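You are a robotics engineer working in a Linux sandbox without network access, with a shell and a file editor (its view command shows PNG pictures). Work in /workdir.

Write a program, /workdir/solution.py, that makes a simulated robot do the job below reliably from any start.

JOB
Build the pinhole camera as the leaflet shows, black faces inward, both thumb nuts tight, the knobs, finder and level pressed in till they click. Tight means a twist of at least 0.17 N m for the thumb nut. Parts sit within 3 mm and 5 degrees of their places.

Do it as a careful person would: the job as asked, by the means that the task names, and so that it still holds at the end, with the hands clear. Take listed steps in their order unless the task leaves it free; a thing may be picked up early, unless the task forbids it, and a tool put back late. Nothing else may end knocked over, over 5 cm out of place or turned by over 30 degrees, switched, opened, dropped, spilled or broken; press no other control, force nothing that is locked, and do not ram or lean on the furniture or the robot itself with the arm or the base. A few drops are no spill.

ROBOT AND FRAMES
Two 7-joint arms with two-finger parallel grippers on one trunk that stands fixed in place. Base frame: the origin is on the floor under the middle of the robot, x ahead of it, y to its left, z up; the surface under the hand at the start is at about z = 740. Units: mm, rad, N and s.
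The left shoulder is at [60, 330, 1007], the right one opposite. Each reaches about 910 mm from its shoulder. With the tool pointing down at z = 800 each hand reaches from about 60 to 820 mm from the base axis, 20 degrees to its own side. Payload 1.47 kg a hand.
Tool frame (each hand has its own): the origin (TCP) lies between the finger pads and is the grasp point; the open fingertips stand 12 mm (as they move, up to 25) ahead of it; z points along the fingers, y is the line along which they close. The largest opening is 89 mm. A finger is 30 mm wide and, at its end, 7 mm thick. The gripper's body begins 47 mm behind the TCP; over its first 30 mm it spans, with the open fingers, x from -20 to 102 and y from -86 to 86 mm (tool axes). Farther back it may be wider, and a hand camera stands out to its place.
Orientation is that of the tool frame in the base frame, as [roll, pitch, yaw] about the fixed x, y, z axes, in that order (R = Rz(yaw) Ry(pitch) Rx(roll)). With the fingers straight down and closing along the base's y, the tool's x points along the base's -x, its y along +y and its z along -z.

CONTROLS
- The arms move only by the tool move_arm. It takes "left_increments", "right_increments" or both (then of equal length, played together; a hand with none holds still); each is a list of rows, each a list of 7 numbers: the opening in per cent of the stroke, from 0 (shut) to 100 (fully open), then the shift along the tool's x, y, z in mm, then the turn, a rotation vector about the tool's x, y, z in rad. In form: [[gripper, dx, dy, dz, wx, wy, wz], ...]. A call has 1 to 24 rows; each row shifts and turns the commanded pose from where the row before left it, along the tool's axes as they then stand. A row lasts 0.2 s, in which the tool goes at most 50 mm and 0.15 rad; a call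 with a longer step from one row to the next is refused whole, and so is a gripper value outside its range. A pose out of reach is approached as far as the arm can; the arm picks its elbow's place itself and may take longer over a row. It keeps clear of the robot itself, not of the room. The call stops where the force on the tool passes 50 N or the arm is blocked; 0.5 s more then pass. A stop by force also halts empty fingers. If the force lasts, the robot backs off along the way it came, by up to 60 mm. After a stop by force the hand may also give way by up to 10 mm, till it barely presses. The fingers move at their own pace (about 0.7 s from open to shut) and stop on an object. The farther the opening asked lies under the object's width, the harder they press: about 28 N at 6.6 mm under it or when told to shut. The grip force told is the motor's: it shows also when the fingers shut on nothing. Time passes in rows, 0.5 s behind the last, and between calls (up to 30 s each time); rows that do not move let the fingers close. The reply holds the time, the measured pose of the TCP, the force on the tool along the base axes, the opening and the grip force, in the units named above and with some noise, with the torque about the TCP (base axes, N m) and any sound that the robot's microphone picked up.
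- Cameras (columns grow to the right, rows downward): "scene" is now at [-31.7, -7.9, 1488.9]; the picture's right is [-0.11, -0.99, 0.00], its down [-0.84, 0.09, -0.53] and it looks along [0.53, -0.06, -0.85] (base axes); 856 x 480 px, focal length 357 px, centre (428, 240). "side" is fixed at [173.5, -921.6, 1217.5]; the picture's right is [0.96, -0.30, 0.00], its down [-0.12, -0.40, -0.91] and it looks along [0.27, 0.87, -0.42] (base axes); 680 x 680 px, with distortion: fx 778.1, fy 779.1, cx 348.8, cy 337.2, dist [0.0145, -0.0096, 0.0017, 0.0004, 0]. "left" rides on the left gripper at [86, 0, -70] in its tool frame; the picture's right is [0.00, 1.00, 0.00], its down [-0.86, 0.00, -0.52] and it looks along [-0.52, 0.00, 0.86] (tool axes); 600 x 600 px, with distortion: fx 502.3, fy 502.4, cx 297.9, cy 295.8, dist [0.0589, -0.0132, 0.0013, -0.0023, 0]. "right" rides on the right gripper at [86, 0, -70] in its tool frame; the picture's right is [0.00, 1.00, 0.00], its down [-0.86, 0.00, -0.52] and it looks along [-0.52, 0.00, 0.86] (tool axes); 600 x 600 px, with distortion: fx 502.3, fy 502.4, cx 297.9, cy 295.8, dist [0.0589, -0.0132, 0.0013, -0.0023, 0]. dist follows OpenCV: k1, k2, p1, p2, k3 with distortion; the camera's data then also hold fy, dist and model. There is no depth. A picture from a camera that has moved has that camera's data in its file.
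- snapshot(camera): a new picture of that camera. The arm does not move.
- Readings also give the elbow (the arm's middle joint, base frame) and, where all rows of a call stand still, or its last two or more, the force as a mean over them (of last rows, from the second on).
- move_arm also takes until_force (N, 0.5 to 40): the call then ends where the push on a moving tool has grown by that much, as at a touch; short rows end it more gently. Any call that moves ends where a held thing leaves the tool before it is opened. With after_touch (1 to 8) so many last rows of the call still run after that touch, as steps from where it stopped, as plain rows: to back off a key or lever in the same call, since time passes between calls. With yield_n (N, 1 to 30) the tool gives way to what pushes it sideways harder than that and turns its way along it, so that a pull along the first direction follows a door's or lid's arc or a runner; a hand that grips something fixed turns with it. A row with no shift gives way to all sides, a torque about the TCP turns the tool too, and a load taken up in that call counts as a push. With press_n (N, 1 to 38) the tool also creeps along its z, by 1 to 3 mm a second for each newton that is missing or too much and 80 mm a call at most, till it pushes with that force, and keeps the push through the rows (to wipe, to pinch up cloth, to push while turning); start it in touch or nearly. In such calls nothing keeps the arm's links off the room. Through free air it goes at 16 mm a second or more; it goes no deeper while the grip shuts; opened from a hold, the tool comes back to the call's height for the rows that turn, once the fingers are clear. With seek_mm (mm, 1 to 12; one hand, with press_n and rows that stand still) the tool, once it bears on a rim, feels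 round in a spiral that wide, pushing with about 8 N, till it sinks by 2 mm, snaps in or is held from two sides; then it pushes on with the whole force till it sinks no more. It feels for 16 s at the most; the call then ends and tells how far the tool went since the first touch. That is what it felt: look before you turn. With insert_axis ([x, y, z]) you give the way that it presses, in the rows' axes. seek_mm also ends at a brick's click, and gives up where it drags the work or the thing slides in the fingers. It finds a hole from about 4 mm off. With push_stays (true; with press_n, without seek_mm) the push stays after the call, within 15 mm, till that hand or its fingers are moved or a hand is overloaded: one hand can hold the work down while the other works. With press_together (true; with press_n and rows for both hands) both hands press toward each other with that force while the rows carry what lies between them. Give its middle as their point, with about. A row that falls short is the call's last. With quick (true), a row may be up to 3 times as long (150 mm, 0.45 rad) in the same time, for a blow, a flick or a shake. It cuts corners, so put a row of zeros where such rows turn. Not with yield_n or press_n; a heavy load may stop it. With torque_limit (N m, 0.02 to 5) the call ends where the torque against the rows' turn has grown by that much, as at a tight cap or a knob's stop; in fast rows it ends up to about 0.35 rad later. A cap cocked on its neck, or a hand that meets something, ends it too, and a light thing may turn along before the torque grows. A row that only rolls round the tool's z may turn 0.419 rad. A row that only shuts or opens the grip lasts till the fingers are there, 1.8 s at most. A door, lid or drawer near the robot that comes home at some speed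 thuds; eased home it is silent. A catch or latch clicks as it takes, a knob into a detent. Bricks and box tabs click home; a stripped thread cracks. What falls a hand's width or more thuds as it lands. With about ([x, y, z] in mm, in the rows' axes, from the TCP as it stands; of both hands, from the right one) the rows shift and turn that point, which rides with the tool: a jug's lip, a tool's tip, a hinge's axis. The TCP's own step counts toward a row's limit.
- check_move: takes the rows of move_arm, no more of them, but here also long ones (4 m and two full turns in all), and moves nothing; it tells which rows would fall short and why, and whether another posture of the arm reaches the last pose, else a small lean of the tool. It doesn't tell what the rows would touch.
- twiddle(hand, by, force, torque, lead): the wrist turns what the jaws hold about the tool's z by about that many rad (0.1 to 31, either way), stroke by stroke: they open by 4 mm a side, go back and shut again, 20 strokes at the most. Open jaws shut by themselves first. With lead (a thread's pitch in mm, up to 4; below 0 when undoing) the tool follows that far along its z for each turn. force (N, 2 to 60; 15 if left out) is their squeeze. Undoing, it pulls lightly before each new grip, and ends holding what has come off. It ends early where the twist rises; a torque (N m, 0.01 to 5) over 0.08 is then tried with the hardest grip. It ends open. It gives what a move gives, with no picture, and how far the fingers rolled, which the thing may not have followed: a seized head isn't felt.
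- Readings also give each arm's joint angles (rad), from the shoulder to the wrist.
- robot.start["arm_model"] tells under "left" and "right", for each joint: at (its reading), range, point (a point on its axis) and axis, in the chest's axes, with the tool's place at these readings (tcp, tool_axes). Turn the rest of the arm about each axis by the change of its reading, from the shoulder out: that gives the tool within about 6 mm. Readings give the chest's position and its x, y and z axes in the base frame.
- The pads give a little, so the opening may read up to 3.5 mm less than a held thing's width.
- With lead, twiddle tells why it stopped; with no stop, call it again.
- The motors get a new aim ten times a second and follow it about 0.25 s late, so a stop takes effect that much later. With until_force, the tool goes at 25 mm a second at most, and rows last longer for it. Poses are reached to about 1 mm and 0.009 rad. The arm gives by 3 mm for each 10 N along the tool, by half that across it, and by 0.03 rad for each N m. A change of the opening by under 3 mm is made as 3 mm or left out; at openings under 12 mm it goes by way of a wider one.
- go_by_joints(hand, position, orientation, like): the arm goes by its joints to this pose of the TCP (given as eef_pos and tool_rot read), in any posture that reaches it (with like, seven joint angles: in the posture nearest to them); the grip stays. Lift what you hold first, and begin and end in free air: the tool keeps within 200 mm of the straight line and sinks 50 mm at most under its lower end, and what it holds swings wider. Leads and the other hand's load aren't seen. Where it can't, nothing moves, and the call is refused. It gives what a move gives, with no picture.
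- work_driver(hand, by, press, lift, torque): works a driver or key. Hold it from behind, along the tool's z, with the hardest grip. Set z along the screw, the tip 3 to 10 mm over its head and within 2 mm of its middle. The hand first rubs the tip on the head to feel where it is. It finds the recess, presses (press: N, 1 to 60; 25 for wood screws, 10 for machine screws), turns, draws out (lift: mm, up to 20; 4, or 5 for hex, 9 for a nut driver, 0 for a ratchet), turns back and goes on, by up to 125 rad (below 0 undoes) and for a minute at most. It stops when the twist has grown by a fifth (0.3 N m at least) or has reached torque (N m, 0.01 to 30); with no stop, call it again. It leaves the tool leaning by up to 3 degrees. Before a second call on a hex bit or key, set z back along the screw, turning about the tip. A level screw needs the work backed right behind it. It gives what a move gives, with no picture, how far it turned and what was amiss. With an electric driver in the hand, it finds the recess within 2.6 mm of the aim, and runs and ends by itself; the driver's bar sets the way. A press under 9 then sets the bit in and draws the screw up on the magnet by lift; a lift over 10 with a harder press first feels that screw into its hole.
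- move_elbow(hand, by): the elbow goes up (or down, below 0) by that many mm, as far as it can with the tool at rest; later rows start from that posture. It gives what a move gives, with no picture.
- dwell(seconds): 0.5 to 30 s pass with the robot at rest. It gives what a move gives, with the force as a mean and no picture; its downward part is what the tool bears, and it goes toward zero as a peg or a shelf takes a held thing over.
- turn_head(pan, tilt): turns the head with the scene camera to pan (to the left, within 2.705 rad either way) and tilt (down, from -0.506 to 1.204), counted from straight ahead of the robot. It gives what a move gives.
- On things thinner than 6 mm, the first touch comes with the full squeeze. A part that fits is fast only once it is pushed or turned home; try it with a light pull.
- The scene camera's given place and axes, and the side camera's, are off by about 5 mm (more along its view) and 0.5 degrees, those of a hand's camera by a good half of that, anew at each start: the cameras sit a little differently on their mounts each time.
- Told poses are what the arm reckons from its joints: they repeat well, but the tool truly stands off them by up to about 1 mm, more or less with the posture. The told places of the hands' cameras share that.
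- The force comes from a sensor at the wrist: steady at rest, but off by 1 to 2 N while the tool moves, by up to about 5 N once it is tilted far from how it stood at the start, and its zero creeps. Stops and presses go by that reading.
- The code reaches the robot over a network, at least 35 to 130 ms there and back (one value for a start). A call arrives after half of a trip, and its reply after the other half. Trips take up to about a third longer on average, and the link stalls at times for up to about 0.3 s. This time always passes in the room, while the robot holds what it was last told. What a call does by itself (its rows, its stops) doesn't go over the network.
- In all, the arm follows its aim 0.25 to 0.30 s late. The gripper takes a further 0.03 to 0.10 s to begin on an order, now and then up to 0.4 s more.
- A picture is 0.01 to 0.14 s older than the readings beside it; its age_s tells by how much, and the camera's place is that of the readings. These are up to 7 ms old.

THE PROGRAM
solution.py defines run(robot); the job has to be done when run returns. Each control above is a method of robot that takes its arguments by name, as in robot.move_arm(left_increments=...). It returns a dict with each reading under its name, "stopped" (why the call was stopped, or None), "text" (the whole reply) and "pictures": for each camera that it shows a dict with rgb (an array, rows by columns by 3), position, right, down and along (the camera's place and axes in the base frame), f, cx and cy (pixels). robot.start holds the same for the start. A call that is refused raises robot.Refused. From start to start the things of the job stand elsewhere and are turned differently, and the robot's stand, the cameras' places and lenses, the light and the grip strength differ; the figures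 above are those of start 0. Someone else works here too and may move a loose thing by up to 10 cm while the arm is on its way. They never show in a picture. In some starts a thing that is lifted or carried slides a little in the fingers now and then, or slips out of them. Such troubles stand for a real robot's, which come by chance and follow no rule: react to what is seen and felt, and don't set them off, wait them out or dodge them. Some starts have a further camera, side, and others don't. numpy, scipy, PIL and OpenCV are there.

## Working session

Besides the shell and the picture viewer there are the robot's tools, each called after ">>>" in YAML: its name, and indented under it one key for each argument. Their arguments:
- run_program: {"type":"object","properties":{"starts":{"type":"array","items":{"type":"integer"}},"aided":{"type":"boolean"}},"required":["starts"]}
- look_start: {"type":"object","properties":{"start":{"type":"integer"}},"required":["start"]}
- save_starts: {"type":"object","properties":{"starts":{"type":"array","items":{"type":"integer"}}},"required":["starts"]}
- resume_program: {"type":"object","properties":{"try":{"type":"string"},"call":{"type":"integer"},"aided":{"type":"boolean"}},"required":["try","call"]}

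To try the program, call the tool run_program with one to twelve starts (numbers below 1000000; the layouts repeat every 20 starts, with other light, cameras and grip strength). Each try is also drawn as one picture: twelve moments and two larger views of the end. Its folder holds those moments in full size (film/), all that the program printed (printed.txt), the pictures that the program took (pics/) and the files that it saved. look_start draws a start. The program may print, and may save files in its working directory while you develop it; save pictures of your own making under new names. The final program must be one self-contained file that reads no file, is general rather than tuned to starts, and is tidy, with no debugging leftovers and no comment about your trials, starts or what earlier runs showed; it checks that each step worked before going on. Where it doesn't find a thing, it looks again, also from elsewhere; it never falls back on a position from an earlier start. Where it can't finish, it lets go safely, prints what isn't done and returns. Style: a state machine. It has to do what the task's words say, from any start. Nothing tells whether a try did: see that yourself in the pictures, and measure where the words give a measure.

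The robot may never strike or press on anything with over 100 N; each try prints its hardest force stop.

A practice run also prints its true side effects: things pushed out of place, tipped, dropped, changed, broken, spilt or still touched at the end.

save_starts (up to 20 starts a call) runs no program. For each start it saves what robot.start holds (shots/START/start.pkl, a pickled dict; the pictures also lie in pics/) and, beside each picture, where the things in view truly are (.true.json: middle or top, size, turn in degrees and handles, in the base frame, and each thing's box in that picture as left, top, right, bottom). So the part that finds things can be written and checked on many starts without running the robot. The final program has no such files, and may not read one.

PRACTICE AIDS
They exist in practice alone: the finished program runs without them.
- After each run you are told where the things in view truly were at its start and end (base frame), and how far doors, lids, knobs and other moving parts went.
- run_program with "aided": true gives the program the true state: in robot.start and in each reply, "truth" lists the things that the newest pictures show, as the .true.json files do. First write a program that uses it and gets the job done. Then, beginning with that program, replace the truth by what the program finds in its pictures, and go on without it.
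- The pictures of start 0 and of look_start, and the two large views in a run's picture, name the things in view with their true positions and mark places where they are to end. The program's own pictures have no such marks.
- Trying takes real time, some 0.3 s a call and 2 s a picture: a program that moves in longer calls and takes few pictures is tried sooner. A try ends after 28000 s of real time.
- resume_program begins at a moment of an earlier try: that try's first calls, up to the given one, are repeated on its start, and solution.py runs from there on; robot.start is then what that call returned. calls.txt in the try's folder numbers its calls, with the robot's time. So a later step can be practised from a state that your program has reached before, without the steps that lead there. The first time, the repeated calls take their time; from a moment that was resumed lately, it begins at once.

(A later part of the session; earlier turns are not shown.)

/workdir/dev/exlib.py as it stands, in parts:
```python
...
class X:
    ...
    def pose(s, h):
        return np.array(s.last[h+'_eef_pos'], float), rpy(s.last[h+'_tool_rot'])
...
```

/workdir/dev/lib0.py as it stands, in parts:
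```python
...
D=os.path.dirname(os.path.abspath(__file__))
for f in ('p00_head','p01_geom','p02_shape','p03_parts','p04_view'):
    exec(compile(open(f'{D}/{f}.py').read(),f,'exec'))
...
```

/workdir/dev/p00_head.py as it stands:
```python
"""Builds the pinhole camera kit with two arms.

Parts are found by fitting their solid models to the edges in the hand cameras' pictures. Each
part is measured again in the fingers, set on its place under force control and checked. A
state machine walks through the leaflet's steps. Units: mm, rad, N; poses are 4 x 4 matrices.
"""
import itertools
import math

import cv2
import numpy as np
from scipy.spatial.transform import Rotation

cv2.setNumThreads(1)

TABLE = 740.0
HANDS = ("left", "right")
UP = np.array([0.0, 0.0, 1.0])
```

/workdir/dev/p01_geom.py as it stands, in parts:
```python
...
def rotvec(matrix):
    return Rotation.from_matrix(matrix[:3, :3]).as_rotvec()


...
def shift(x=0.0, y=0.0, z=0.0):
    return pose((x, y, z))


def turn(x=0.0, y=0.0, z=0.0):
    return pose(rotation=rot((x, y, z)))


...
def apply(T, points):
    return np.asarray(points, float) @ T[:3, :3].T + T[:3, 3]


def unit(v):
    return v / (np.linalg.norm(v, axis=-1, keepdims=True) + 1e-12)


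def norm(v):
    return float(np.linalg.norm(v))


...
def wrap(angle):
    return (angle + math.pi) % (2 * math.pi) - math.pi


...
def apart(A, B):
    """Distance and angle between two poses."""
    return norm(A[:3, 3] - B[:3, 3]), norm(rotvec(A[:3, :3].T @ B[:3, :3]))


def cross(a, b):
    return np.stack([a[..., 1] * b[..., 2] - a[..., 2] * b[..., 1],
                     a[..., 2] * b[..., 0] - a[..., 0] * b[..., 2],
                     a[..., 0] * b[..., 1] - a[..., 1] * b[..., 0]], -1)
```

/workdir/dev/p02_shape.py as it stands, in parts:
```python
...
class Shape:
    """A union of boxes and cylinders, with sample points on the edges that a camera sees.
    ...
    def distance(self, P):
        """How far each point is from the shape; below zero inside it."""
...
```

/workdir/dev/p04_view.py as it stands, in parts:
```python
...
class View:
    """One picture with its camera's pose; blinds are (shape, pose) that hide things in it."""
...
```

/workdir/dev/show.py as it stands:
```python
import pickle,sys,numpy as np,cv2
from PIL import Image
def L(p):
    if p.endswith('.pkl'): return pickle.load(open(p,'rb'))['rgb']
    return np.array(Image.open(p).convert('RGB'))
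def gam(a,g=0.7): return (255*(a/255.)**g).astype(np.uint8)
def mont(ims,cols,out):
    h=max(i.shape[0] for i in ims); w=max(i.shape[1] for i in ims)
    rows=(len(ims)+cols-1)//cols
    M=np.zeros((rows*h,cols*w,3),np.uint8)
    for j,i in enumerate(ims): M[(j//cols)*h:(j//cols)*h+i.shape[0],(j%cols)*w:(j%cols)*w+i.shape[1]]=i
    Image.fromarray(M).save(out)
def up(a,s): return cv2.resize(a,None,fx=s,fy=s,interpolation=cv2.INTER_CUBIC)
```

```bash
cd /workdir/dev
cat > p06_arm.py <<'EOF'
# ---------------------------------------------------------------- arms

STROKE = 88.8
DOWN = np.diag([-1.0, 1.0, -1.0])


def tip_at(gap):
    """How far the fingertips stand ahead of the TCP at an opening."""
    lean = (35.465 - (STROKE - gap) / 2) / 55
    return 55 * math.sqrt(1 - lean * lean) - 30.04


@functools.lru_cache(maxsize=64)
def hand_balls(gap):
    """The hand at an opening as balls in the tool frame: middles and radii."""
    balls = []
    for back, side in itertools.product((0, 2.5, 5, 8, 12, 16, 21, 27, 34, 42), BOTH):
        wide = min(16.0, 12 + 0.8 * back)
        thick = float(np.interp(back, (0, 12, 20, 45), (7, 8.5, 15, 26)))
        rim = [(x, y) for x in np.linspace(-wide, wide, 9) for y in (0, thick)]
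        rim += [(k * wide, y * thick) for k in BOTH for y in (0.33, 0.67)]
        balls += [(x, side * (gap / 2 + y), tip_at(gap) - back, 0) for x, y in rim]
    balls += [(0, y * (gap / 2 + 24), -66, 20) for y in np.linspace(-1, 1, 7)]
    balls += [(0, k * (gap / 2 + 22), tip_at(gap) - 58, 18) for k in BOTH]
    balls += [(84, k * 10, -70, 22) for k in BOTH] + [(0, k * 20, -105, 42) for k in BOTH]
    balls += [(55, 0, -100, 24), (0, 0, -150, 46), (0, 0, -200, 50), (0, 0, -245, 55)]
    balls = np.array(balls)
    return balls[:, :3], balls[:, 3]


@functools.lru_cache(maxsize=64)
def finger_shape(gap):
    """What the fingers hide from the hand's own camera."""
    tip = tip_at(gap) + 0.7
    layers = ((0, 14, 8.5), (14, 40, 17), (40, 70, 42))
    return Shape([box(33.5, (k * (gap / 2 - 0.8), k * (gap / 2 + thick)), (tip - far, tip - near), "black")
                  for k in BOTH for near, far, thick in layers], step=50)


def between(A, B, count):
    """Poses at even steps from A, which is left out, to B."""
    swing = rotvec(A[:3, :3].T @ B[:3, :3])
    return [pose(A[:3, 3] + t * (B[:3, 3] - A[:3, 3]), A[:3, :3] @ rot(t * swing))
            for t in np.arange(1, count + 1) / count]


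def raised(T, by):
    return shift(z=by) @ T


class Chain:
    """An arm's kinematics, from the robot's own model of its joints."""

    def __init__(self, model, chest):
        self.at, self.limits = np.array(model["at"]), np.array(model["range"])
        self.points = apply(chest, model["point"])
        self.axes = unit(np.array(model["axis"]) @ chest[:3, :3].T)
        self.tool = chest @ pose(model["tcp"], Rotation.from_matrix(
            np.array(model["tool_axes"]).T).as_matrix())
        self.skews = np.array([cross(axis, np.eye(3)).T for axis in self.axes])

    def forward(self, Q):
        """For rows of joint angles: the tool's poses, and each joint's point and axis."""
        T = np.tile(np.eye(4), (len(Q), 1, 1))
        step, points, axes = T.copy(), [], []
        for point, axis, K, angle in zip(self.points, self.axes, self.skews, (Q - self.at).T):
            points.append(T[:, :3, :3] @ point + T[:, :3, 3])
            axes.append(T[:, :3, :3] @ axis)
            angle = angle[:, None, None]
            step[:, :3, :3] = np.eye(3) + np.sin(angle) * K + (1 - np.cos(angle)) * (K @ K)
            step[:, :3, 3] = point - step[:, :3, :3] @ point
            T = T @ step
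        return T @ self.tool, np.stack(points, 1), np.stack(axes, 1)

    def solve(self, goals, seed):
        """Joint angles for each goal and how awkward they are (inf where it isn't reached)."""
        goals = np.asarray(goals)
        Q = np.tile(seed, (len(goals), 1))
        for _ in range(24):
            T, points, axes = self.forward(Q)
            z = T[:, :3, 2]
            miss = np.hstack([(goals[:, :3, 3] - T[:, :3, 3]) / 300, goals[:, :3, 2] - z])
            J = np.concatenate([cross(axes, T[:, None, :3, 3] - points) / 300,
                                cross(axes, z[:, None])], 2)
            step = (J @ np.linalg.solve(J.transpose(0, 2, 1) @ J + 1e-3 * np.eye(6),
                                        miss[..., None]))[..., 0]
            step /= np.maximum(np.abs(step).max(1, keepdims=True) / 0.25, 1)
            Q = np.clip(Q + step, self.limits[:, 0] + 0.03, self.limits[:, 1] - 0.03)
        T, _, axes = self.forward(Q)
        x, goal_x = T[:, :3, 0], goals[:, :3, 0]
        Q[:, 6] = wrap(Q[:, 6] + np.arctan2((cross(x, goal_x) * axes[:, 6]).sum(1), (x * goal_x).sum(1)))
        room = np.minimum(Q - self.limits[:, 0], self.limits[:, 1] - Q)
        elbow = np.linalg.norm(points[:, 5] - points[:, 0], axis=1)
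        strain = (6 * np.maximum(0.5 - room[:, 6], 0) + 6 * np.maximum(0.45 - Q[:, 5], 0)
                  + 0.05 * np.maximum(elbow - 615, 0) + 2 * np.maximum(np.abs(Q[:, 4]) - 1.3, 0))
        reached = (np.abs(miss).max(1) < 2e-3) & (room[:, 6] > 0.08)
        return Q, np.where(reached, strain, np.inf)

    def forearm(self, q):
        """Balls along the wrist and the forearm."""
        points = self.forward(q[None])[1][0]
        share = np.linspace(0, 0.8, 5)[:, None]
        return points[5] + share * (points[3] - points[5]), np.full(5, 58.0)


class Arm:
    """One arm with its hand and camera. T is the measured pose and aim the commanded one."""

    def __init__(self, rig, hand):
        start = rig.robot.start
        self.rig, self.hand, self.side = rig, hand, 1 if hand == "left" else -1
        chest = pose(start["chest position"], np.array(start["chest axes"]).T)
        self.chain = Chain(start["arm_model"][hand], chest)
        self.read(start)
        self.aim, self.grip = self.T, 100.0
        self.mount = inv(self.T) @ View(start["pictures"][hand]).told
        self.mount_error = np.eye(4)

    def read(self, reply):
        def reading(name):
            return np.array(reply[f"{self.hand}_{name}"], float)

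        self.T = pose(reading("eef_pos"), Rotation.from_euler("xyz", reading("tool_rot")).as_matrix())
        self.q, self.force = reading("joint angles"), reading("ft_force")
        self.gap = float(reading("finger_gap"))

    def rows(self, path, stride, swing):
        rows, here = [], self.aim
        for goal in path:
            far, angle = apart(here, goal)
            for T in between(here, goal, max(1, math.ceil(max(far / stride, angle / swing)))):
                step, here = inv(here) @ T, T
                rows.append([self.grip, *step[:3, 3].tolist(), *rotvec(step).tolist()])
        return rows

    def call(self, name, **arguments):
        """Runs a control that leaves the commanded pose about where the tool ends."""
        reply = self.rig.call(name, **arguments)
        turned = apart(self.aim, self.T)[1] > 0.015
        self.aim = self.T if turned else pose(self.T[:3, 3], self.aim[:3, :3])
        return reply

    def play(self, rows, **options):
        return self.call("move_arm", **{self.hand + "_increments": rows}, **options)

    def follow(self, path, stride=46.0, swing=0.145, rest=0, **options):
        """Moves through the poses of path; tells whether it came to the end unstopped."""
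        rows = self.rows(path, stride, swing) + [[self.grip] + [0.0] * 6] * rest
        calls = math.ceil(len(rows) / 24)
        for part in np.array_split(np.array(rows), calls):
            if self.play(part.tolist(), **options)["stopped"]:
                return False
        far, angle = apart(path[-1], self.T)
        if far < 2.5 and angle < 0.02:
            self.aim = path[-1]
        return far < 6 and angle < 0.05

    def reaches(self, path):
        """Asks the robot whether the arm can follow a path from where it is."""
        rows = self.rows(path, 1e3, 2.0)
        try:
            reply = self.rig.robot.check_move(**{self.hand + "_increments": rows})
        except self.rig.robot.Refused:
            return False
        return not any("fall short" in key for key in reply)

    def settle(self, goal, point=(0, 0, 0), within=0.55):
        """Brings the tool to goal, most exactly at a point that is given in the tool frame."""
        for _ in range(4):
            miss = apply(goal, point) - apply(self.T, point)
            swing = rotvec(goal[:3, :3] @ self.T[:3, :3].T)
            swing = np.where(np.abs(swing) > 0.0058, swing, 0)
            if np.abs(miss).max() < within and not swing.any():
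                return
            R = rot(swing)
            miss -= (R - np.eye(3)) @ self.T[:3, :3] @ point
            aim = pose(self.aim[:3, 3] + np.round(miss), R @ self.aim[:3, :3])
            self.follow([aim], stride=10, swing=0.05, rest=1)

    def set_gap(self, gap):
        aim, self.grip = self.aim, min(100.0, max(0.0, 100 * gap / STROKE))
        self.play([[self.grip] + [0.0] * 6])
        self.aim = aim

    def viewpoint(self, target, far, heading, dip):
        """The tool's pose for the camera to see target along a heading, looking down by dip."""
        along = np.array([math.cos(heading) * math.cos(dip), math.sin(heading) * math.cos(dip),
                          -math.sin(dip)])
        right = np.array([math.sin(heading), -math.cos(heading), 0.0])
        camera = pose(target - far * along, np.column_stack([right, cross(along, right), along]))
        return camera @ inv(self.mount)

    def look(self):
        view = View(self.rig.robot.snapshot(camera=self.hand)["pictures"][self.hand], self.mount_error)
        view.tool = view.told @ inv(self.mount)
        view.blinds = [(finger_shape(round(self.gap)), view.tool)]
        return view


class Rig:
    """The robot, with the newest readings of both arms and what the microphone heard."""

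    def __init__(self, robot):
        self.robot, self.heard = robot, ""
        self.arms = [Arm(self, hand) for hand in HANDS]

    def call(self, name, **arguments):
        reply = getattr(self.robot, name)(**arguments)
        for arm in self.arms:
            arm.read(reply)
        self.heard += reply["text"]
        return reply


EOF
sed -i 's/^import itertools/import functools\nimport itertools/' p00_head.py
sed -i "s/'p04_view'):/'p04_view','p06_arm'):/" lib0.py
cat > t1.py <<'EOF'
from lib0 import *
import time
class R: start=pickle.load(open('../shots/0/start.pkl','rb'))
rig=Rig(R); L_,R_=rig.arms
print(L_.mount, L_.chain.forward(L_.q[None])[0][0], L_.T)
print(R_.chain.forward(np.array([[0.415, -1.0, -0.499, 2.915, -0.443, 1.203, -1.845]]))[0][0])
g=[pose((x,y,800),rot((0,0,a))@DOWN) for x in(250,450,700) for y in (0,-330) for a in (0,2)]
t=time.time(); Q,c=R_.chain.solve(g*20,R_.q); print(time.time()-t); print(np.c_[Q,c][:12])
for a in rig.arms:
  g=[a.viewpoint(np.array([480,a.side*y,740.]),520,math.pi+a.side*h,math.radians(d)) for y,h,d in((360,0,92),(80,-.3,92),(360,0,85),(80,-.3,85))]
  Q,c=a.chain.solve(g,a.q); print(np.c_[Q,c]); print([T[:3,3] for T in g])
print(tip_at(0),tip_at(88.8),len(hand_balls(20)[0]))
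EOF
python t1.py
```

```text
[[  0.    -0.86  -0.52  87.3 ]
 [  1.    -0.     0.     0.11]
 [ -0.    -0.52   0.86 -70.3 ]
 [  0.     0.     0.     1.  ]] [[  -1.      0.     -0.    380.29]
 [   0.      1.      0.     95.03]
 [   0.      0.     -1.   1118.32]
 [   0.      0.      0.      1.  ]] [[  -1.     0.    -0.   380.2]
 [   0.     1.    -0.    95.1]
 [   0.    -0.    -1.  1118.6]
 [   0.     0.     0.     1. ]]
[[  -0.54    0.84   -0.    278.83]
 [   0.84    0.54    0.   -349.62]
 [   0.     -0.     -1.    898.94]
 [   0.      0.      0.      1.  ]]
0.04298973083496094
[[ 1.31  0.03 -0.26  2.57  0.01  0.55 -2.1   0.  ]
 [ 1.31  0.03 -0.26  2.57  0.01  0.55  2.18  0.  ]
 [ 0.44 -0.91 -0.74  3.13 -0.75  0.9  -2.7    inf]
 [ 0.44 -0.91 -0.74  3.13 -0.75  0.9   1.58   inf]
 [ 1.1   0.41 -0.41  2.07  0.25  0.71 -2.61  0.35]
 [ 1.1   0.41 -0.41  2.07  0.25  0.71  1.67  0.  ]
 [ 0.91  0.08 -0.9   2.53  0.12  0.56  3.05   inf]
 [ 0.91  0.08 -0.9   2.53  0.12  0.56  1.05  0.  ]
 [ 0.6   1.24 -0.41  0.6   0.39  1.34 -2.77  2.84]
 [ 0.6   1.24 -0.41  0.6   0.39  1.34  1.51  1.53]
 [ 0.45  0.88 -0.64  1.41  0.56  1.04  2.84  1.72]
 [ 0.45  0.88 -0.64  1.41  0.56  1.04  0.84  0.  ]]
[[ 0.27  0.6  -0.69  0.72  0.25  2.4   2.87  3.14]
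 [ 0.44  0.78  0.12  0.38  0.05  2.45 -2.86   inf]
 [-0.03  0.79 -0.07  0.41  0.    2.53  3.05   inf]
 [ 0.43  0.84  0.11  0.38  0.05  2.45 -2.88   inf]]
[array([ 503.83,  359.64, 1155.75]), array([ 502.66,   72.62, 1155.75]), array([ 554.32,  359.64, 1149.75]), array([ 550.89,   57.7 , 1149.75])]
[[ 0.33  0.66 -0.92  0.69  0.37  2.44  2.79  2.75]
 [ 0.53  0.72 -0.26  0.48  0.26  2.43 -2.99   inf]
 [ 0.12  0.77 -0.55  0.52  0.22  2.52  2.86   inf]
 [ 0.49  0.77 -0.26  0.49  0.26  2.43 -3.04   inf]]
[array([ 504.09, -360.21, 1157.58]), array([ 503.08,  -73.08, 1157.58]), array([ 554.8 , -360.21, 1151.53]), array([ 551.52,  -58.1 , 1151.53])]
24.229381560876483 11.99847969420398 457
```

```bash
cd /workdir/dev; python - <<'EOF'
s=open('p06_arm.py').read()
old=s[s.index("            J = np.concatenate([cross(axes, T[:, None"):s.index("            step /= np.maximum")]
new='''            ease = np.clip(self.room(Q) / 0.3, 0.15, 1)
            J = ease[..., None] * np.concatenate([cross(axes, T[:, None, :3, 3] - points) / 300,
                                                  cross(axes, z[:, None])], 2)
            step = ease * (J @ np.linalg.solve(J.transpose(0, 2, 1) @ J + 5e-4 * np.eye(6),
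                                               miss[..., None]))[..., 0]
'''
s=s.replace(old,new)
s=s.replace("        room = np.minimum(Q - self.limits[:, 0], self.limits[:, 1] - Q)\n","        room = self.room(Q)\n")
s=s.replace('''    def solve(self, goals, seed):''','''    def room(self, Q):
        return np.minimum(Q - self.limits[:, 0], self.limits[:, 1] - Q)

    def solve(self, goals, seed):''')
old=s[s.index("    def viewpoint"):s.index("    def look")]
new='''    def viewpoint(self, target, far, heading, lean=0.0):
        """The tool's pose for the camera to see target. The camera stands out from the hand toward
        heading; with no lean it looks straight down, and with a lean it looks back at the hand's side."""
        camera = pose(target) @ turn(z=heading - QUARTER) @ turn(x=math.pi - lean) @ shift(z=-far)
        return camera @ inv(self.mount)

'''
s=s.replace(old,new)
open('p06_arm.py','w').write(s)
s=open('t1.py').read()
s=s.replace("520,math.pi+a.side*h,math.radians(d)) for y,h,d in((360,0,92),(80,-.3,92),(360,0,85),(80,-.3,85))","520,a.side*h,d) for y,h,d in((360,0,0),(80,-.4,0),(360,0,.54),(80,-.3,-.1))").replace("print([T[:3,3] for T in g])","print([(T[:3,3],T[:3,2],T[:3,0]) for T in g])")
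open('t1.py','w').write(s)
EOF
python t1.py | tail -26
```

```text
 [   0.     -0.     -1.    898.94]
 [   0.      0.      0.      1.  ]]
0.04069638252258301
[[ 1.31  0.03 -0.26  2.57  0.01  0.55 -2.1   0.  ]
 [ 1.31  0.03 -0.26  2.57  0.01  0.55  2.18  0.  ]
 [ 0.65 -1.1  -1.02  3.13 -1.02  1.1  -2.5    inf]
 [ 0.65 -1.1  -1.02  3.13 -1.02  1.1   1.78   inf]
 [ 1.1   0.41 -0.41  2.07  0.25  0.71 -2.61  0.35]
 [ 1.1   0.41 -0.41  2.07  0.25  0.71  1.67  0.  ]
 [ 0.91  0.08 -0.9   2.53  0.12  0.56  3.05   inf]
 [ 0.91  0.08 -0.9   2.53  0.12  0.56  1.05  0.  ]
 [ 0.6   1.24 -0.41  0.6   0.39  1.34 -2.77  2.84]
 [ 0.6   1.24 -0.41  0.6   0.39  1.34  1.51  1.53]
 [ 0.45  0.88 -0.64  1.41  0.56  1.04  2.84  1.72]
 [ 0.45  0.88 -0.64  1.41  0.56  1.04  0.84  0.  ]]
[[ 0.58 -0.83 -0.43  2.31 -0.47  1.09  0.3   0.  ]
 [ 0.82 -0.49 -0.18  2.17 -0.26  0.94  0.34  0.  ]
 [ 0.26  0.61 -0.62  0.84  0.35  1.77 -0.2   0.93]
 [ 0.82 -0.67 -0.1   2.35 -0.41  0.9   0.59  0.  ]]
[(array([ 441.68,  360.36, 1154.67]), array([ 0.52,  0.  , -0.86]), array([ 0.86, -0.  ,  0.52])), (array([ 444.84,   95.25, 1154.67]), array([ 0.48, -0.2 , -0.86]), array([ 0.79, -0.33,  0.52])), (array([ 660.33,  360.36, 1115.37]), array([ 0.,  0., -1.]), array([ 1., -0.,  0.])), (array([ 404.13,  103.84, 1148.77]), array([ 0.57, -0.17, -0.8 ]), array([ 0.76, -0.24,  0.6 ]))]
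[[ 0.79 -0.91 -0.53  2.28 -0.63  1.18  0.43  0.  ]
 [ 1.04 -0.52 -0.34  2.15 -0.38  0.98  0.43  0.  ]
 [ 0.33  0.67 -0.83  0.8   0.49  1.81 -0.25  1.05]
 [ 1.02 -0.69 -0.24  2.33 -0.54  0.96  0.69  0.  ]]
[(array([ 441.35, -359.79, 1156.48]), array([ 0.52,  0.  , -0.86]), array([0.86, 0.  , 0.52])), (array([ 444.32,  -94.86, 1156.48]), array([ 0.48,  0.2 , -0.86]), array([0.79, 0.33, 0.52])), (array([ 660.98, -359.79, 1117.09]), array([ 0.,  0., -1.]), array([1., 0., 0.])), (array([ 403.48, -103.45, 1150.55]), array([ 0.57,  0.18, -0.8 ]), array([0.76, 0.24, 0.6 ]))]
24.229381560876483 11.99847969420398 457
```

```bash
cd /workdir/dev; cat > p07_route.py <<'EOF'
# ---------------------------------------------------------------- free space

def clearance(points, radii, solids, enough=20.0):
    """The least room between balls and solids (shape, pose), counted up to enough."""
    least = enough
    for shape, T in solids:
        local = (points - T[:3, 3]) @ T[:3, :3]
        near = (np.abs(local - shape.middle) - (shape.hi - shape.middle)).max(1) - radii < least
        if near.any():
            least = min(least, float((shape.distance(local[near]) - radii[near]).min()))
    return least


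def swept(poses, points, radii):
    """Balls of the tool frame at each of the poses."""
    return np.vstack([apply(T, points) for T in poses]), np.tile(radii, len(poses))


def routes(arm, start, q0, goal, solids, load=None):
    """Paths from start up, across and down to goal that keep clear of solids, the lowest first."""
    Q, strain = arm.chain.solve([goal], q0)
    if not np.isfinite(strain[0]):
        return
    points, radii = hand_balls(round(arm.gap))
    points, radii = points[(radii > 0) | (np.arange(len(radii)) % 3 == 0)], \
        radii[(radii > 0) | (np.arange(len(radii)) % 3 == 0)]
    if load is not None:
        held = apply(load[1], load[0].points[::4])
        points, radii = np.vstack([points, held]), np.concatenate([radii, np.zeros(len(held))])
    count = int(max(apart(start, goal)[0] / 70, np.abs(Q[0] - q0).max() / 0.35)) + 1
    shares = np.arange(count + 1)[:, None] / count
    turns = arm.chain.forward(q0 + shares * (Q[0] - q0))[0][:, :3, :3]
    turns[0], turns[-1] = start[:3, :3], goal[:3, :3]
    for pull, lift in sorted(itertools.product((0, 120), range(0, 300, 20)), key=sum):
        places = start[:3, 3] + shares * (goal - start)[:3, 3]
        places[:, 2] = np.maximum(places[:, 2], min(start[2, 3], goal[2, 3]) + lift)
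        places[:, 0] -= pull * np.sin(math.pi * shares[:, 0])
        path = [pose(p, R) for p, R in zip(places, turns)]
        dense = [T for A, B in zip(path, path[1:]) for T in between(A, B, 3)]
        balls, sizes = swept(path[:1] + dense, points, radii)
        if (balls[:, 2] - sizes).min() > TABLE + 15 and clearance(balls, sizes, solids, 14) >= 14:
            path = [T for T in path if apart(T, start)[0] > 0.1 or T is path[-1]]
            yield path + [goal] * (path[-1][2, 3] > goal[2, 3] + 0.1)


EOF
cat > ex6.py <<'EOF'
import pickle, time
_LOG=open('log.txt','a')
def log(*a): print(*a,file=_LOG,flush=True)
def run(robot):
    rig=Rig(robot)
    t0=robot.start['truth']; t0=t0['things'] if isinstance(t0,dict) else t0
    b=[x for x in t0 if x['name']=='camera base'][0]
    solids=[(Shape([box(900,1400,(0,105),'pine')],step=500),shift(500,0,740))]
    def snap(arm,name):
        p=robot.snapshot(camera=arm.hand)['pictures'][arm.hand]
        d={k:(np.array(p[k]) if k=='rgb' else p[k]) for k in p.keys()}
        d['tool']=arm.T; d['gap']=arm.gap; d['mount']=arm.mount
        pickle.dump(d,open(name+'.pkl','wb'))
    def go(arm,T,tag):
        t=time.time()
        path=next(routes(arm,arm.aim,arm.q,T,solids),None)
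        if path is None: log(tag,'no route'); return False
        t1=time.time(); ok=arm.reaches(path); t2=time.time()
        if not ok: log(tag,'check fails'); return False
        Q=arm.chain.solve([T],arm.q)[0][0]
        ok=arm.follow(path,rest=1)
        log(tag,ok,len(path),np.round(apart(T,arm.T),3),np.round(arm.q,2),np.round(Q,2),'%.2f %.2f %.2f'%(t1-t,t2-t1,time.time()-t2))
        return ok
    def park(arm):
        go(arm,arm.viewpoint(np.array([450,arm.side*420,740.]),520,0,0),'park')
    A=rig.arms
    order=sorted(A,key=lambda a:-a.side*a.T[1,3])
    for arm in order:
        park(arm); snap(arm,arm.hand+'_s0')
    for arm in order:
        go(arm,arm.viewpoint(np.array([490,arm.side*120,740.]),520,-arm.side*.4,0),'s1'); snap(arm,arm.hand+'_s1')
        c=np.array(b['centre'],float); c[2]=775
        rad=math.atan2(c[1]-arm.side*330,c[0]-60)
        for k,(h,lean,far) in enumerate(((0,0.1,260),(1.9,0.54,240),(0,0.7,240),(-1.9,0.54,240))):
            if go(arm,arm.viewpoint(c,far,rad+h,lean),f'c{k}'): snap(arm,f'{arm.hand}_c{k}')
        park(arm)
    p=robot.snapshot(camera='scene')['pictures']['scene']
    pickle.dump({k:(np.array(p[k]) if k=='rgb' else p[k]) for k in p.keys()},open('scene.pkl','wb'))
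EOF
sed -i "s/'p06_arm'):/'p06_arm','p07_route'):/" lib0.py
cat p00*.py p01*.py p02*.py p03*.py p04*.py p06*.py p07*.py ex6.py > ../solution.py; df -h /workdir | tail -1
```

```text
/dev/vda        252G  1.9G   80G   3% /
```

>>> run_program:
  starts: [0]
  aided: true

```text
start 0: the program crashed; ended at 0 s after 0 calls; force stops 0; side effects: none; picture: runs/009_start0/film.png
truly, at the start (base frame, mm): camera base middle [430.0, -100.0, 790.0], turned -90.0 degrees; end block middle [330.0, -160.0, 775.0], turned 109.0 degrees; light baffle middle [441.0, 315.0, 778.0], turned -13.0 degrees; film roller middle [356.0, -448.0, 790.0], turned -91.0 degrees; end block middle [587.0, -80.0, 775.0], turned 77.0 degrees; light baffle middle [424.0, 237.0, 778.0], turned -13.0 degrees; film roller middle [354.0, -508.0, 790.0], turned -91.0 degrees; film roll middle [256.0, 193.0, 772.0], turned -66.0 degrees; empty spool middle [399.0, 130.0, 794.0], turned -103.0 degrees; front panel middle [509.0, 254.0, 779.0], turned -103.0 degrees; window panel middle [583.0, 237.0, 779.0], turned -103.0 degrees; pinhole plate middle [476.0, 112.0, 778.0], turned -103.0 degrees; sliding shutter middle [549.0, 96.0, 792.0], turned -103.0 degrees; top plate middle [498.0, -416.0, 772.0], turned -91.0 degrees; thumb nut middle [501.0, 12.0, 747.0], turned -26.0 degrees; thumb nut middle [351.0, -80.0, 747.0], turned 151.0 degrees
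truly, at the end (base frame, mm): camera base middle [430.0, -100.0, 790.0], turned -90.0 degrees; end block middle [330.0, -160.0, 775.0], turned 109.0 degrees; light baffle middle [441.0, 315.0, 778.0], turned -13.0 degrees; film roller middle [356.0, -448.0, 790.0], turned -91.0 degrees; end block middle [587.0, -80.0, 775.0], turned 77.0 degrees; light baffle middle [424.0, 237.0, 778.0], turned -13.0 degrees; film roller middle [354.0, -508.0, 790.0], turned -91.0 degrees; film roll middle [256.0, 193.0, 772.0], turned -66.0 degrees; empty spool middle [399.0, 130.0, 794.0], turned -103.0 degrees; front panel middle [509.0, 254.0, 779.0], turned -103.0 degrees; window panel middle [583.0, 237.0, 779.0], turned -103.0 degrees; pinhole plate middle [476.0, 112.0, 778.0], turned -103.0 degrees; sliding shutter middle [549.0, 96.0, 792.0], turned -103.0 degrees; top plate middle [498.0, -416.0, 772.0], turned -91.0 degrees; thumb nut middle [501.0, 12.0, 747.0], turned -26.0 degrees; thumb nut middle [351.0, -80.0, 747.0], turned 151.0 degrees
Traceback (most recent call last):
  File "solution.py", line 927, in run
    park(arm); snap(arm,arm.hand+'_s0')
    ~~~~^^^^^
  File "solution.py", line 923, in park
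    go(arm,arm.viewpoint(np.array([450,arm.side*420,740.]),520,0,0),'park')
    ~~^^^^^^^^^^^^^^^^^^^^^^^^^^^^^^^^^^^^^^^^^^^^^^^^^^^^^^^^^^^^^^^^^^^^^
  File "solution.py", line 914, in go
    path=next(routes(arm,arm.aim,arm.q,T,solids),None)
  File "solution.py", line 896, in routes
    yield path + [goal] * (path[-1][2, 3] > goal[2, 3] + 0.1)
                 ~~~~~~~^~~~~~~~~~~~~~~~~~~~~~~~~~~~~~~~~~~~~
TypeError: can't multiply sequence by non-int of type 'numpy.bool'
```

```bash
cd /workdir/dev; python - <<'EOF'
s=open('p07_route.py').read()
old=s[s.index("            path = [T for T in path if apart"):]
s=s.replace(old,"            yield path + [goal]\n\n\n")
s=s.replace('''    points, radii = points[(radii > 0) | (np.arange(len(radii)) % 3 == 0)], \\
        radii[(radii > 0) | (np.arange(len(radii)) % 3 == 0)]
''','''    few = (radii > 0) | (np.arange(len(radii)) % 3 == 0)
    points, radii = points[few], radii[few]
''')
open('p07_route.py','w').write(s)
s=open('p06_arm.py').read()
s=s.replace("between(here, goal, max(1, math.ceil(max(far / stride, angle / swing))))","between(here, goal, math.ceil(max(far / stride, angle / swing) - 1e-4))")
s=s.replace("rows = self.rows(path, stride, swing) + [[self.grip] + [0.0] * 6] * rest","still = [[self.grip] + [0.0] * 6]\n        rows = self.rows(path, stride, swing) + still * rest or still")
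s=s.replace("        rows = self.rows(path, 1e3, 2.0)\n        try:","        rows = self.rows(path, 1e3, 2.0) or [[self.grip] + [0.0] * 6]\n        try:")
open('p06_arm.py','w').write(s)
EOF
cat p00*.py p01*.py p02*.py p03*.py p04*.py p06*.py p07*.py ex6.py > ../solution.py
```

```text
(no output)
```

>>> run_program:
  starts: [1]
  aided: true

```text
start 1: the program ran to its end; ended at 63 s after 43 calls; force stops 0; side effects: none; picture: runs/010_start1/film.png
truly, at the start (base frame, mm): camera base middle [464.0, 74.0, 790.0], turned 88.0 degrees; end block middle [281.0, 109.0, 775.0], turned 99.0 degrees; light baffle middle [438.0, 445.0, 778.0], turned -2.0 degrees; film roller middle [380.0, -210.0, 790.0], turned -90.0 degrees; end block middle [278.0, -223.0, 775.0], turned 6.0 degrees; light baffle middle [435.0, 365.0, 778.0], turned -2.0 degrees; film roller middle [380.0, -270.0, 790.0], turned -90.0 degrees; film roll middle [351.0, 39.0, 772.0], turned -140.0 degrees; empty spool middle [431.0, 255.0, 794.0], turned -92.0 degrees; front panel middle [303.0, 314.0, 749.0], turned 96.0 degrees; window panel middle [591.0, 395.0, 779.0], turned -92.0 degrees; pinhole plate middle [511.0, 252.0, 778.0], turned -92.0 degrees; sliding shutter middle [585.0, 250.0, 792.0], turned -92.0 degrees; top plate middle [522.0, -175.0, 772.0], turned -90.0 degrees; thumb nut middle [481.0, -316.0, 747.0], turned 118.0 degrees; thumb nut middle [261.0, -130.0, 747.0], turned -52.0 degrees
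truly, at the end (base frame, mm): camera base middle [464.0, 74.0, 790.0], turned 88.0 degrees; end block middle [281.0, 109.0, 775.0], turned 99.0 degrees; light baffle middle [438.0, 445.0, 778.0], turned -2.0 degrees; film roller middle [380.0, -210.0, 790.0], turned -90.0 degrees; end block middle [278.0, -223.0, 775.0], turned 6.0 degrees; light baffle middle [435.0, 365.0, 778.0], turned -2.0 degrees; film roller middle [380.0, -270.0, 790.0], turned -90.0 degrees; film roll middle [351.0, 39.0, 772.0], turned -140.0 degrees; empty spool middle [431.0, 255.0, 794.0], turned -92.0 degrees; front panel middle [303.0, 314.0, 749.0], turned 96.0 degrees; window panel middle [591.0, 395.0, 779.0], turned -92.0 degrees; pinhole plate middle [511.0, 252.0, 778.0], turned -92.0 degrees; sliding shutter middle [585.0, 250.0, 792.0], turned -92.0 degrees; top plate middle [522.0, -175.0, 772.0], turned -90.0 degrees; thumb nut middle [481.0, -316.0, 747.0], turned 118.0 degrees; thumb nut middle [261.0, -130.0, 747.0], turned -52.0 degrees
```

```bash
cd /workdir/dev; cat ../runs/010_start1/log.txt; python -c "
from show import *
d='../runs/010_start1/'
mont([cv2.resize(L(d+f'{h}_{n}.pkl'),(330,330),interpolation=cv2.INTER_AREA) for h in('left','right') for n in('s0','s1','c0','c1','c2','c3')],6,'../v/a.png')"
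```

```text
park True 11 [0.684 0.004] [ 0.18 -0.84 -0.33  2.35 -0.22  1.06 -0.05] [ 0.86 -1.12 -0.6   2.29 -0.77  1.35  0.4 ] 0.01 0.29 5.11
park True 11 [1.146 0.003] [ 0.27 -0.87 -0.38  2.34 -0.29  1.09  0.  ] [ 0.94 -1.17 -0.6   2.28 -0.82  1.41  0.45] 0.01 0.20 5.54
s1 True 7 [0.555 0.008] [ 0.46 -0.52  0.01  2.19 -0.04  0.93  0.09] [ 0.5  -0.52 -0.02  2.2  -0.07  0.92  0.11] 0.01 0.26 2.16
c0 True 6 [0.626 0.003] [ 0.53 -0.24  0.03  2.57  0.01  0.37 -0.01] [ 0.53 -0.24  0.04  2.58  0.02  0.36 -0.01] 0.01 0.22 2.15
c1 True 8 [1.112 0.003] [ 0.35  0.06  0.15  2.15 -0.01  0.94  1.84] [ 0.5   0.06 -0.01  2.15 -0.    0.94  1.83] 0.01 0.23 3.28
c2 True 8 [0.774 0.003] [ 0.28  0.42  0.34  1.67 -0.14  1.23  0.09] [ 0.41  0.41  0.19  1.68 -0.08  1.22  0.05] 0.01 0.21 3.47
c3 True 8 [0.65  0.002] [ 0.06  0.08  0.59  2.14 -0.05  0.94 -1.78] [ 0.25  0.07  0.39  2.14 -0.03  0.94 -1.8 ] 0.01 0.21 5.30
park True 9 [0.612 0.002] [-0.51 -0.78  0.1   2.34  0.31  1.09 -0.5 ] [-0.31 -0.77 -0.02  2.35  0.17  1.06 -0.38] 0.01 0.26 3.81
s1 True 7 [0.77  0.006] [ 0.55 -0.53 -0.05  2.2  -0.1   0.93  0.14] [ 0.6  -0.53 -0.09  2.2  -0.13  0.93  0.15] 0.01 0.77 2.29
c0 True 7 [0.632 0.002] [ 0.71  0.05  0.08  2.25 -0.01  0.4   0.01] [ 0.72  0.05  0.07  2.25 -0.01  0.39  0.  ] 0.01 0.25 2.66
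c1 True 8 [0.723 0.003] [ 0.64  0.36  0.23  1.75 -0.09  1.04 -1.78] [ 0.75  0.35  0.11  1.75 -0.04  1.05 -1.82] 0.01 0.21 3.50
c2 True 8 [0.785 0.006] [ 0.82  0.77 -0.06  1.09  0.05  1.44 -0.02] [ 0.68  0.78  0.19  1.08 -0.12  1.45  0.06] 0.01 0.27 3.32
c3 True 8 [1.006 0.004] [ 1.1   0.38 -0.44  1.74  0.18  1.06  1.72] [ 0.81  0.35 -0.1   1.75  0.04  1.05  1.81] 0.01 0.22 3.78
park True 10 [0.746 0.004] [ 0.84 -1.12 -0.59  2.29 -0.75  1.34  0.39] [ 0.7  -1.04 -0.56  2.31 -0.64  1.25  0.29] 0.01 0.30 4.02
```

View /workdir/v/a.png

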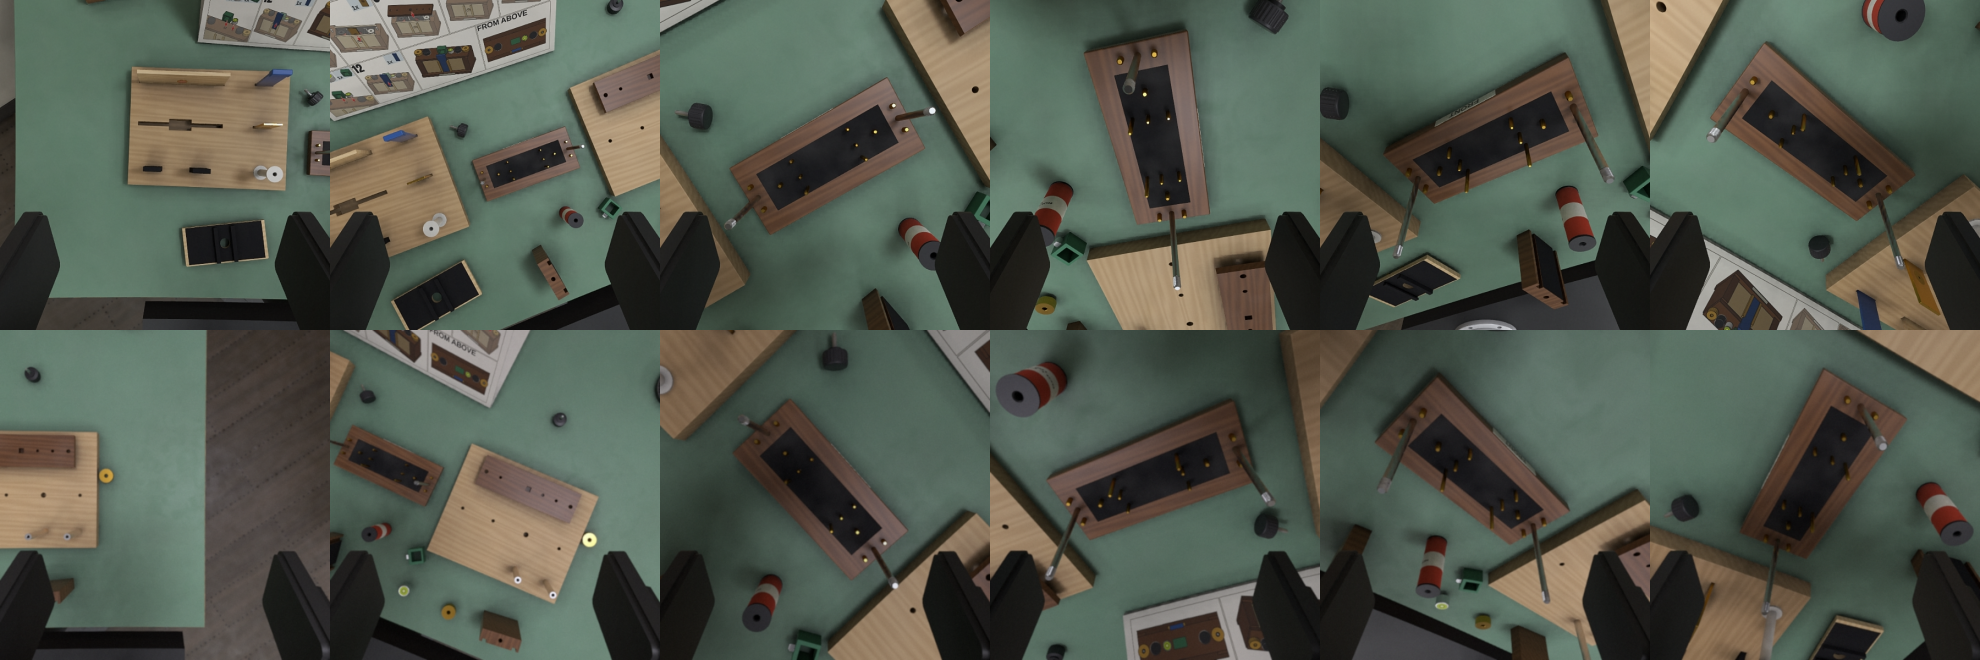

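```bash
cd /workdir/dev; sed -i 's/\[450,arm.side\*420,740.\]),520/[480,arm.side*390,740.]),540/; s/\[490,arm.side\*120,740.\]),520,-arm.side\*.4/[490,arm.side*120,740.]),540,-arm.side*.2/' ex6.py; cat p00*.py p01*.py p02*.py p03*.py p04*.py p06*.py p07*.py ex6.py > ../solution.py
```

```text
(no output)
```

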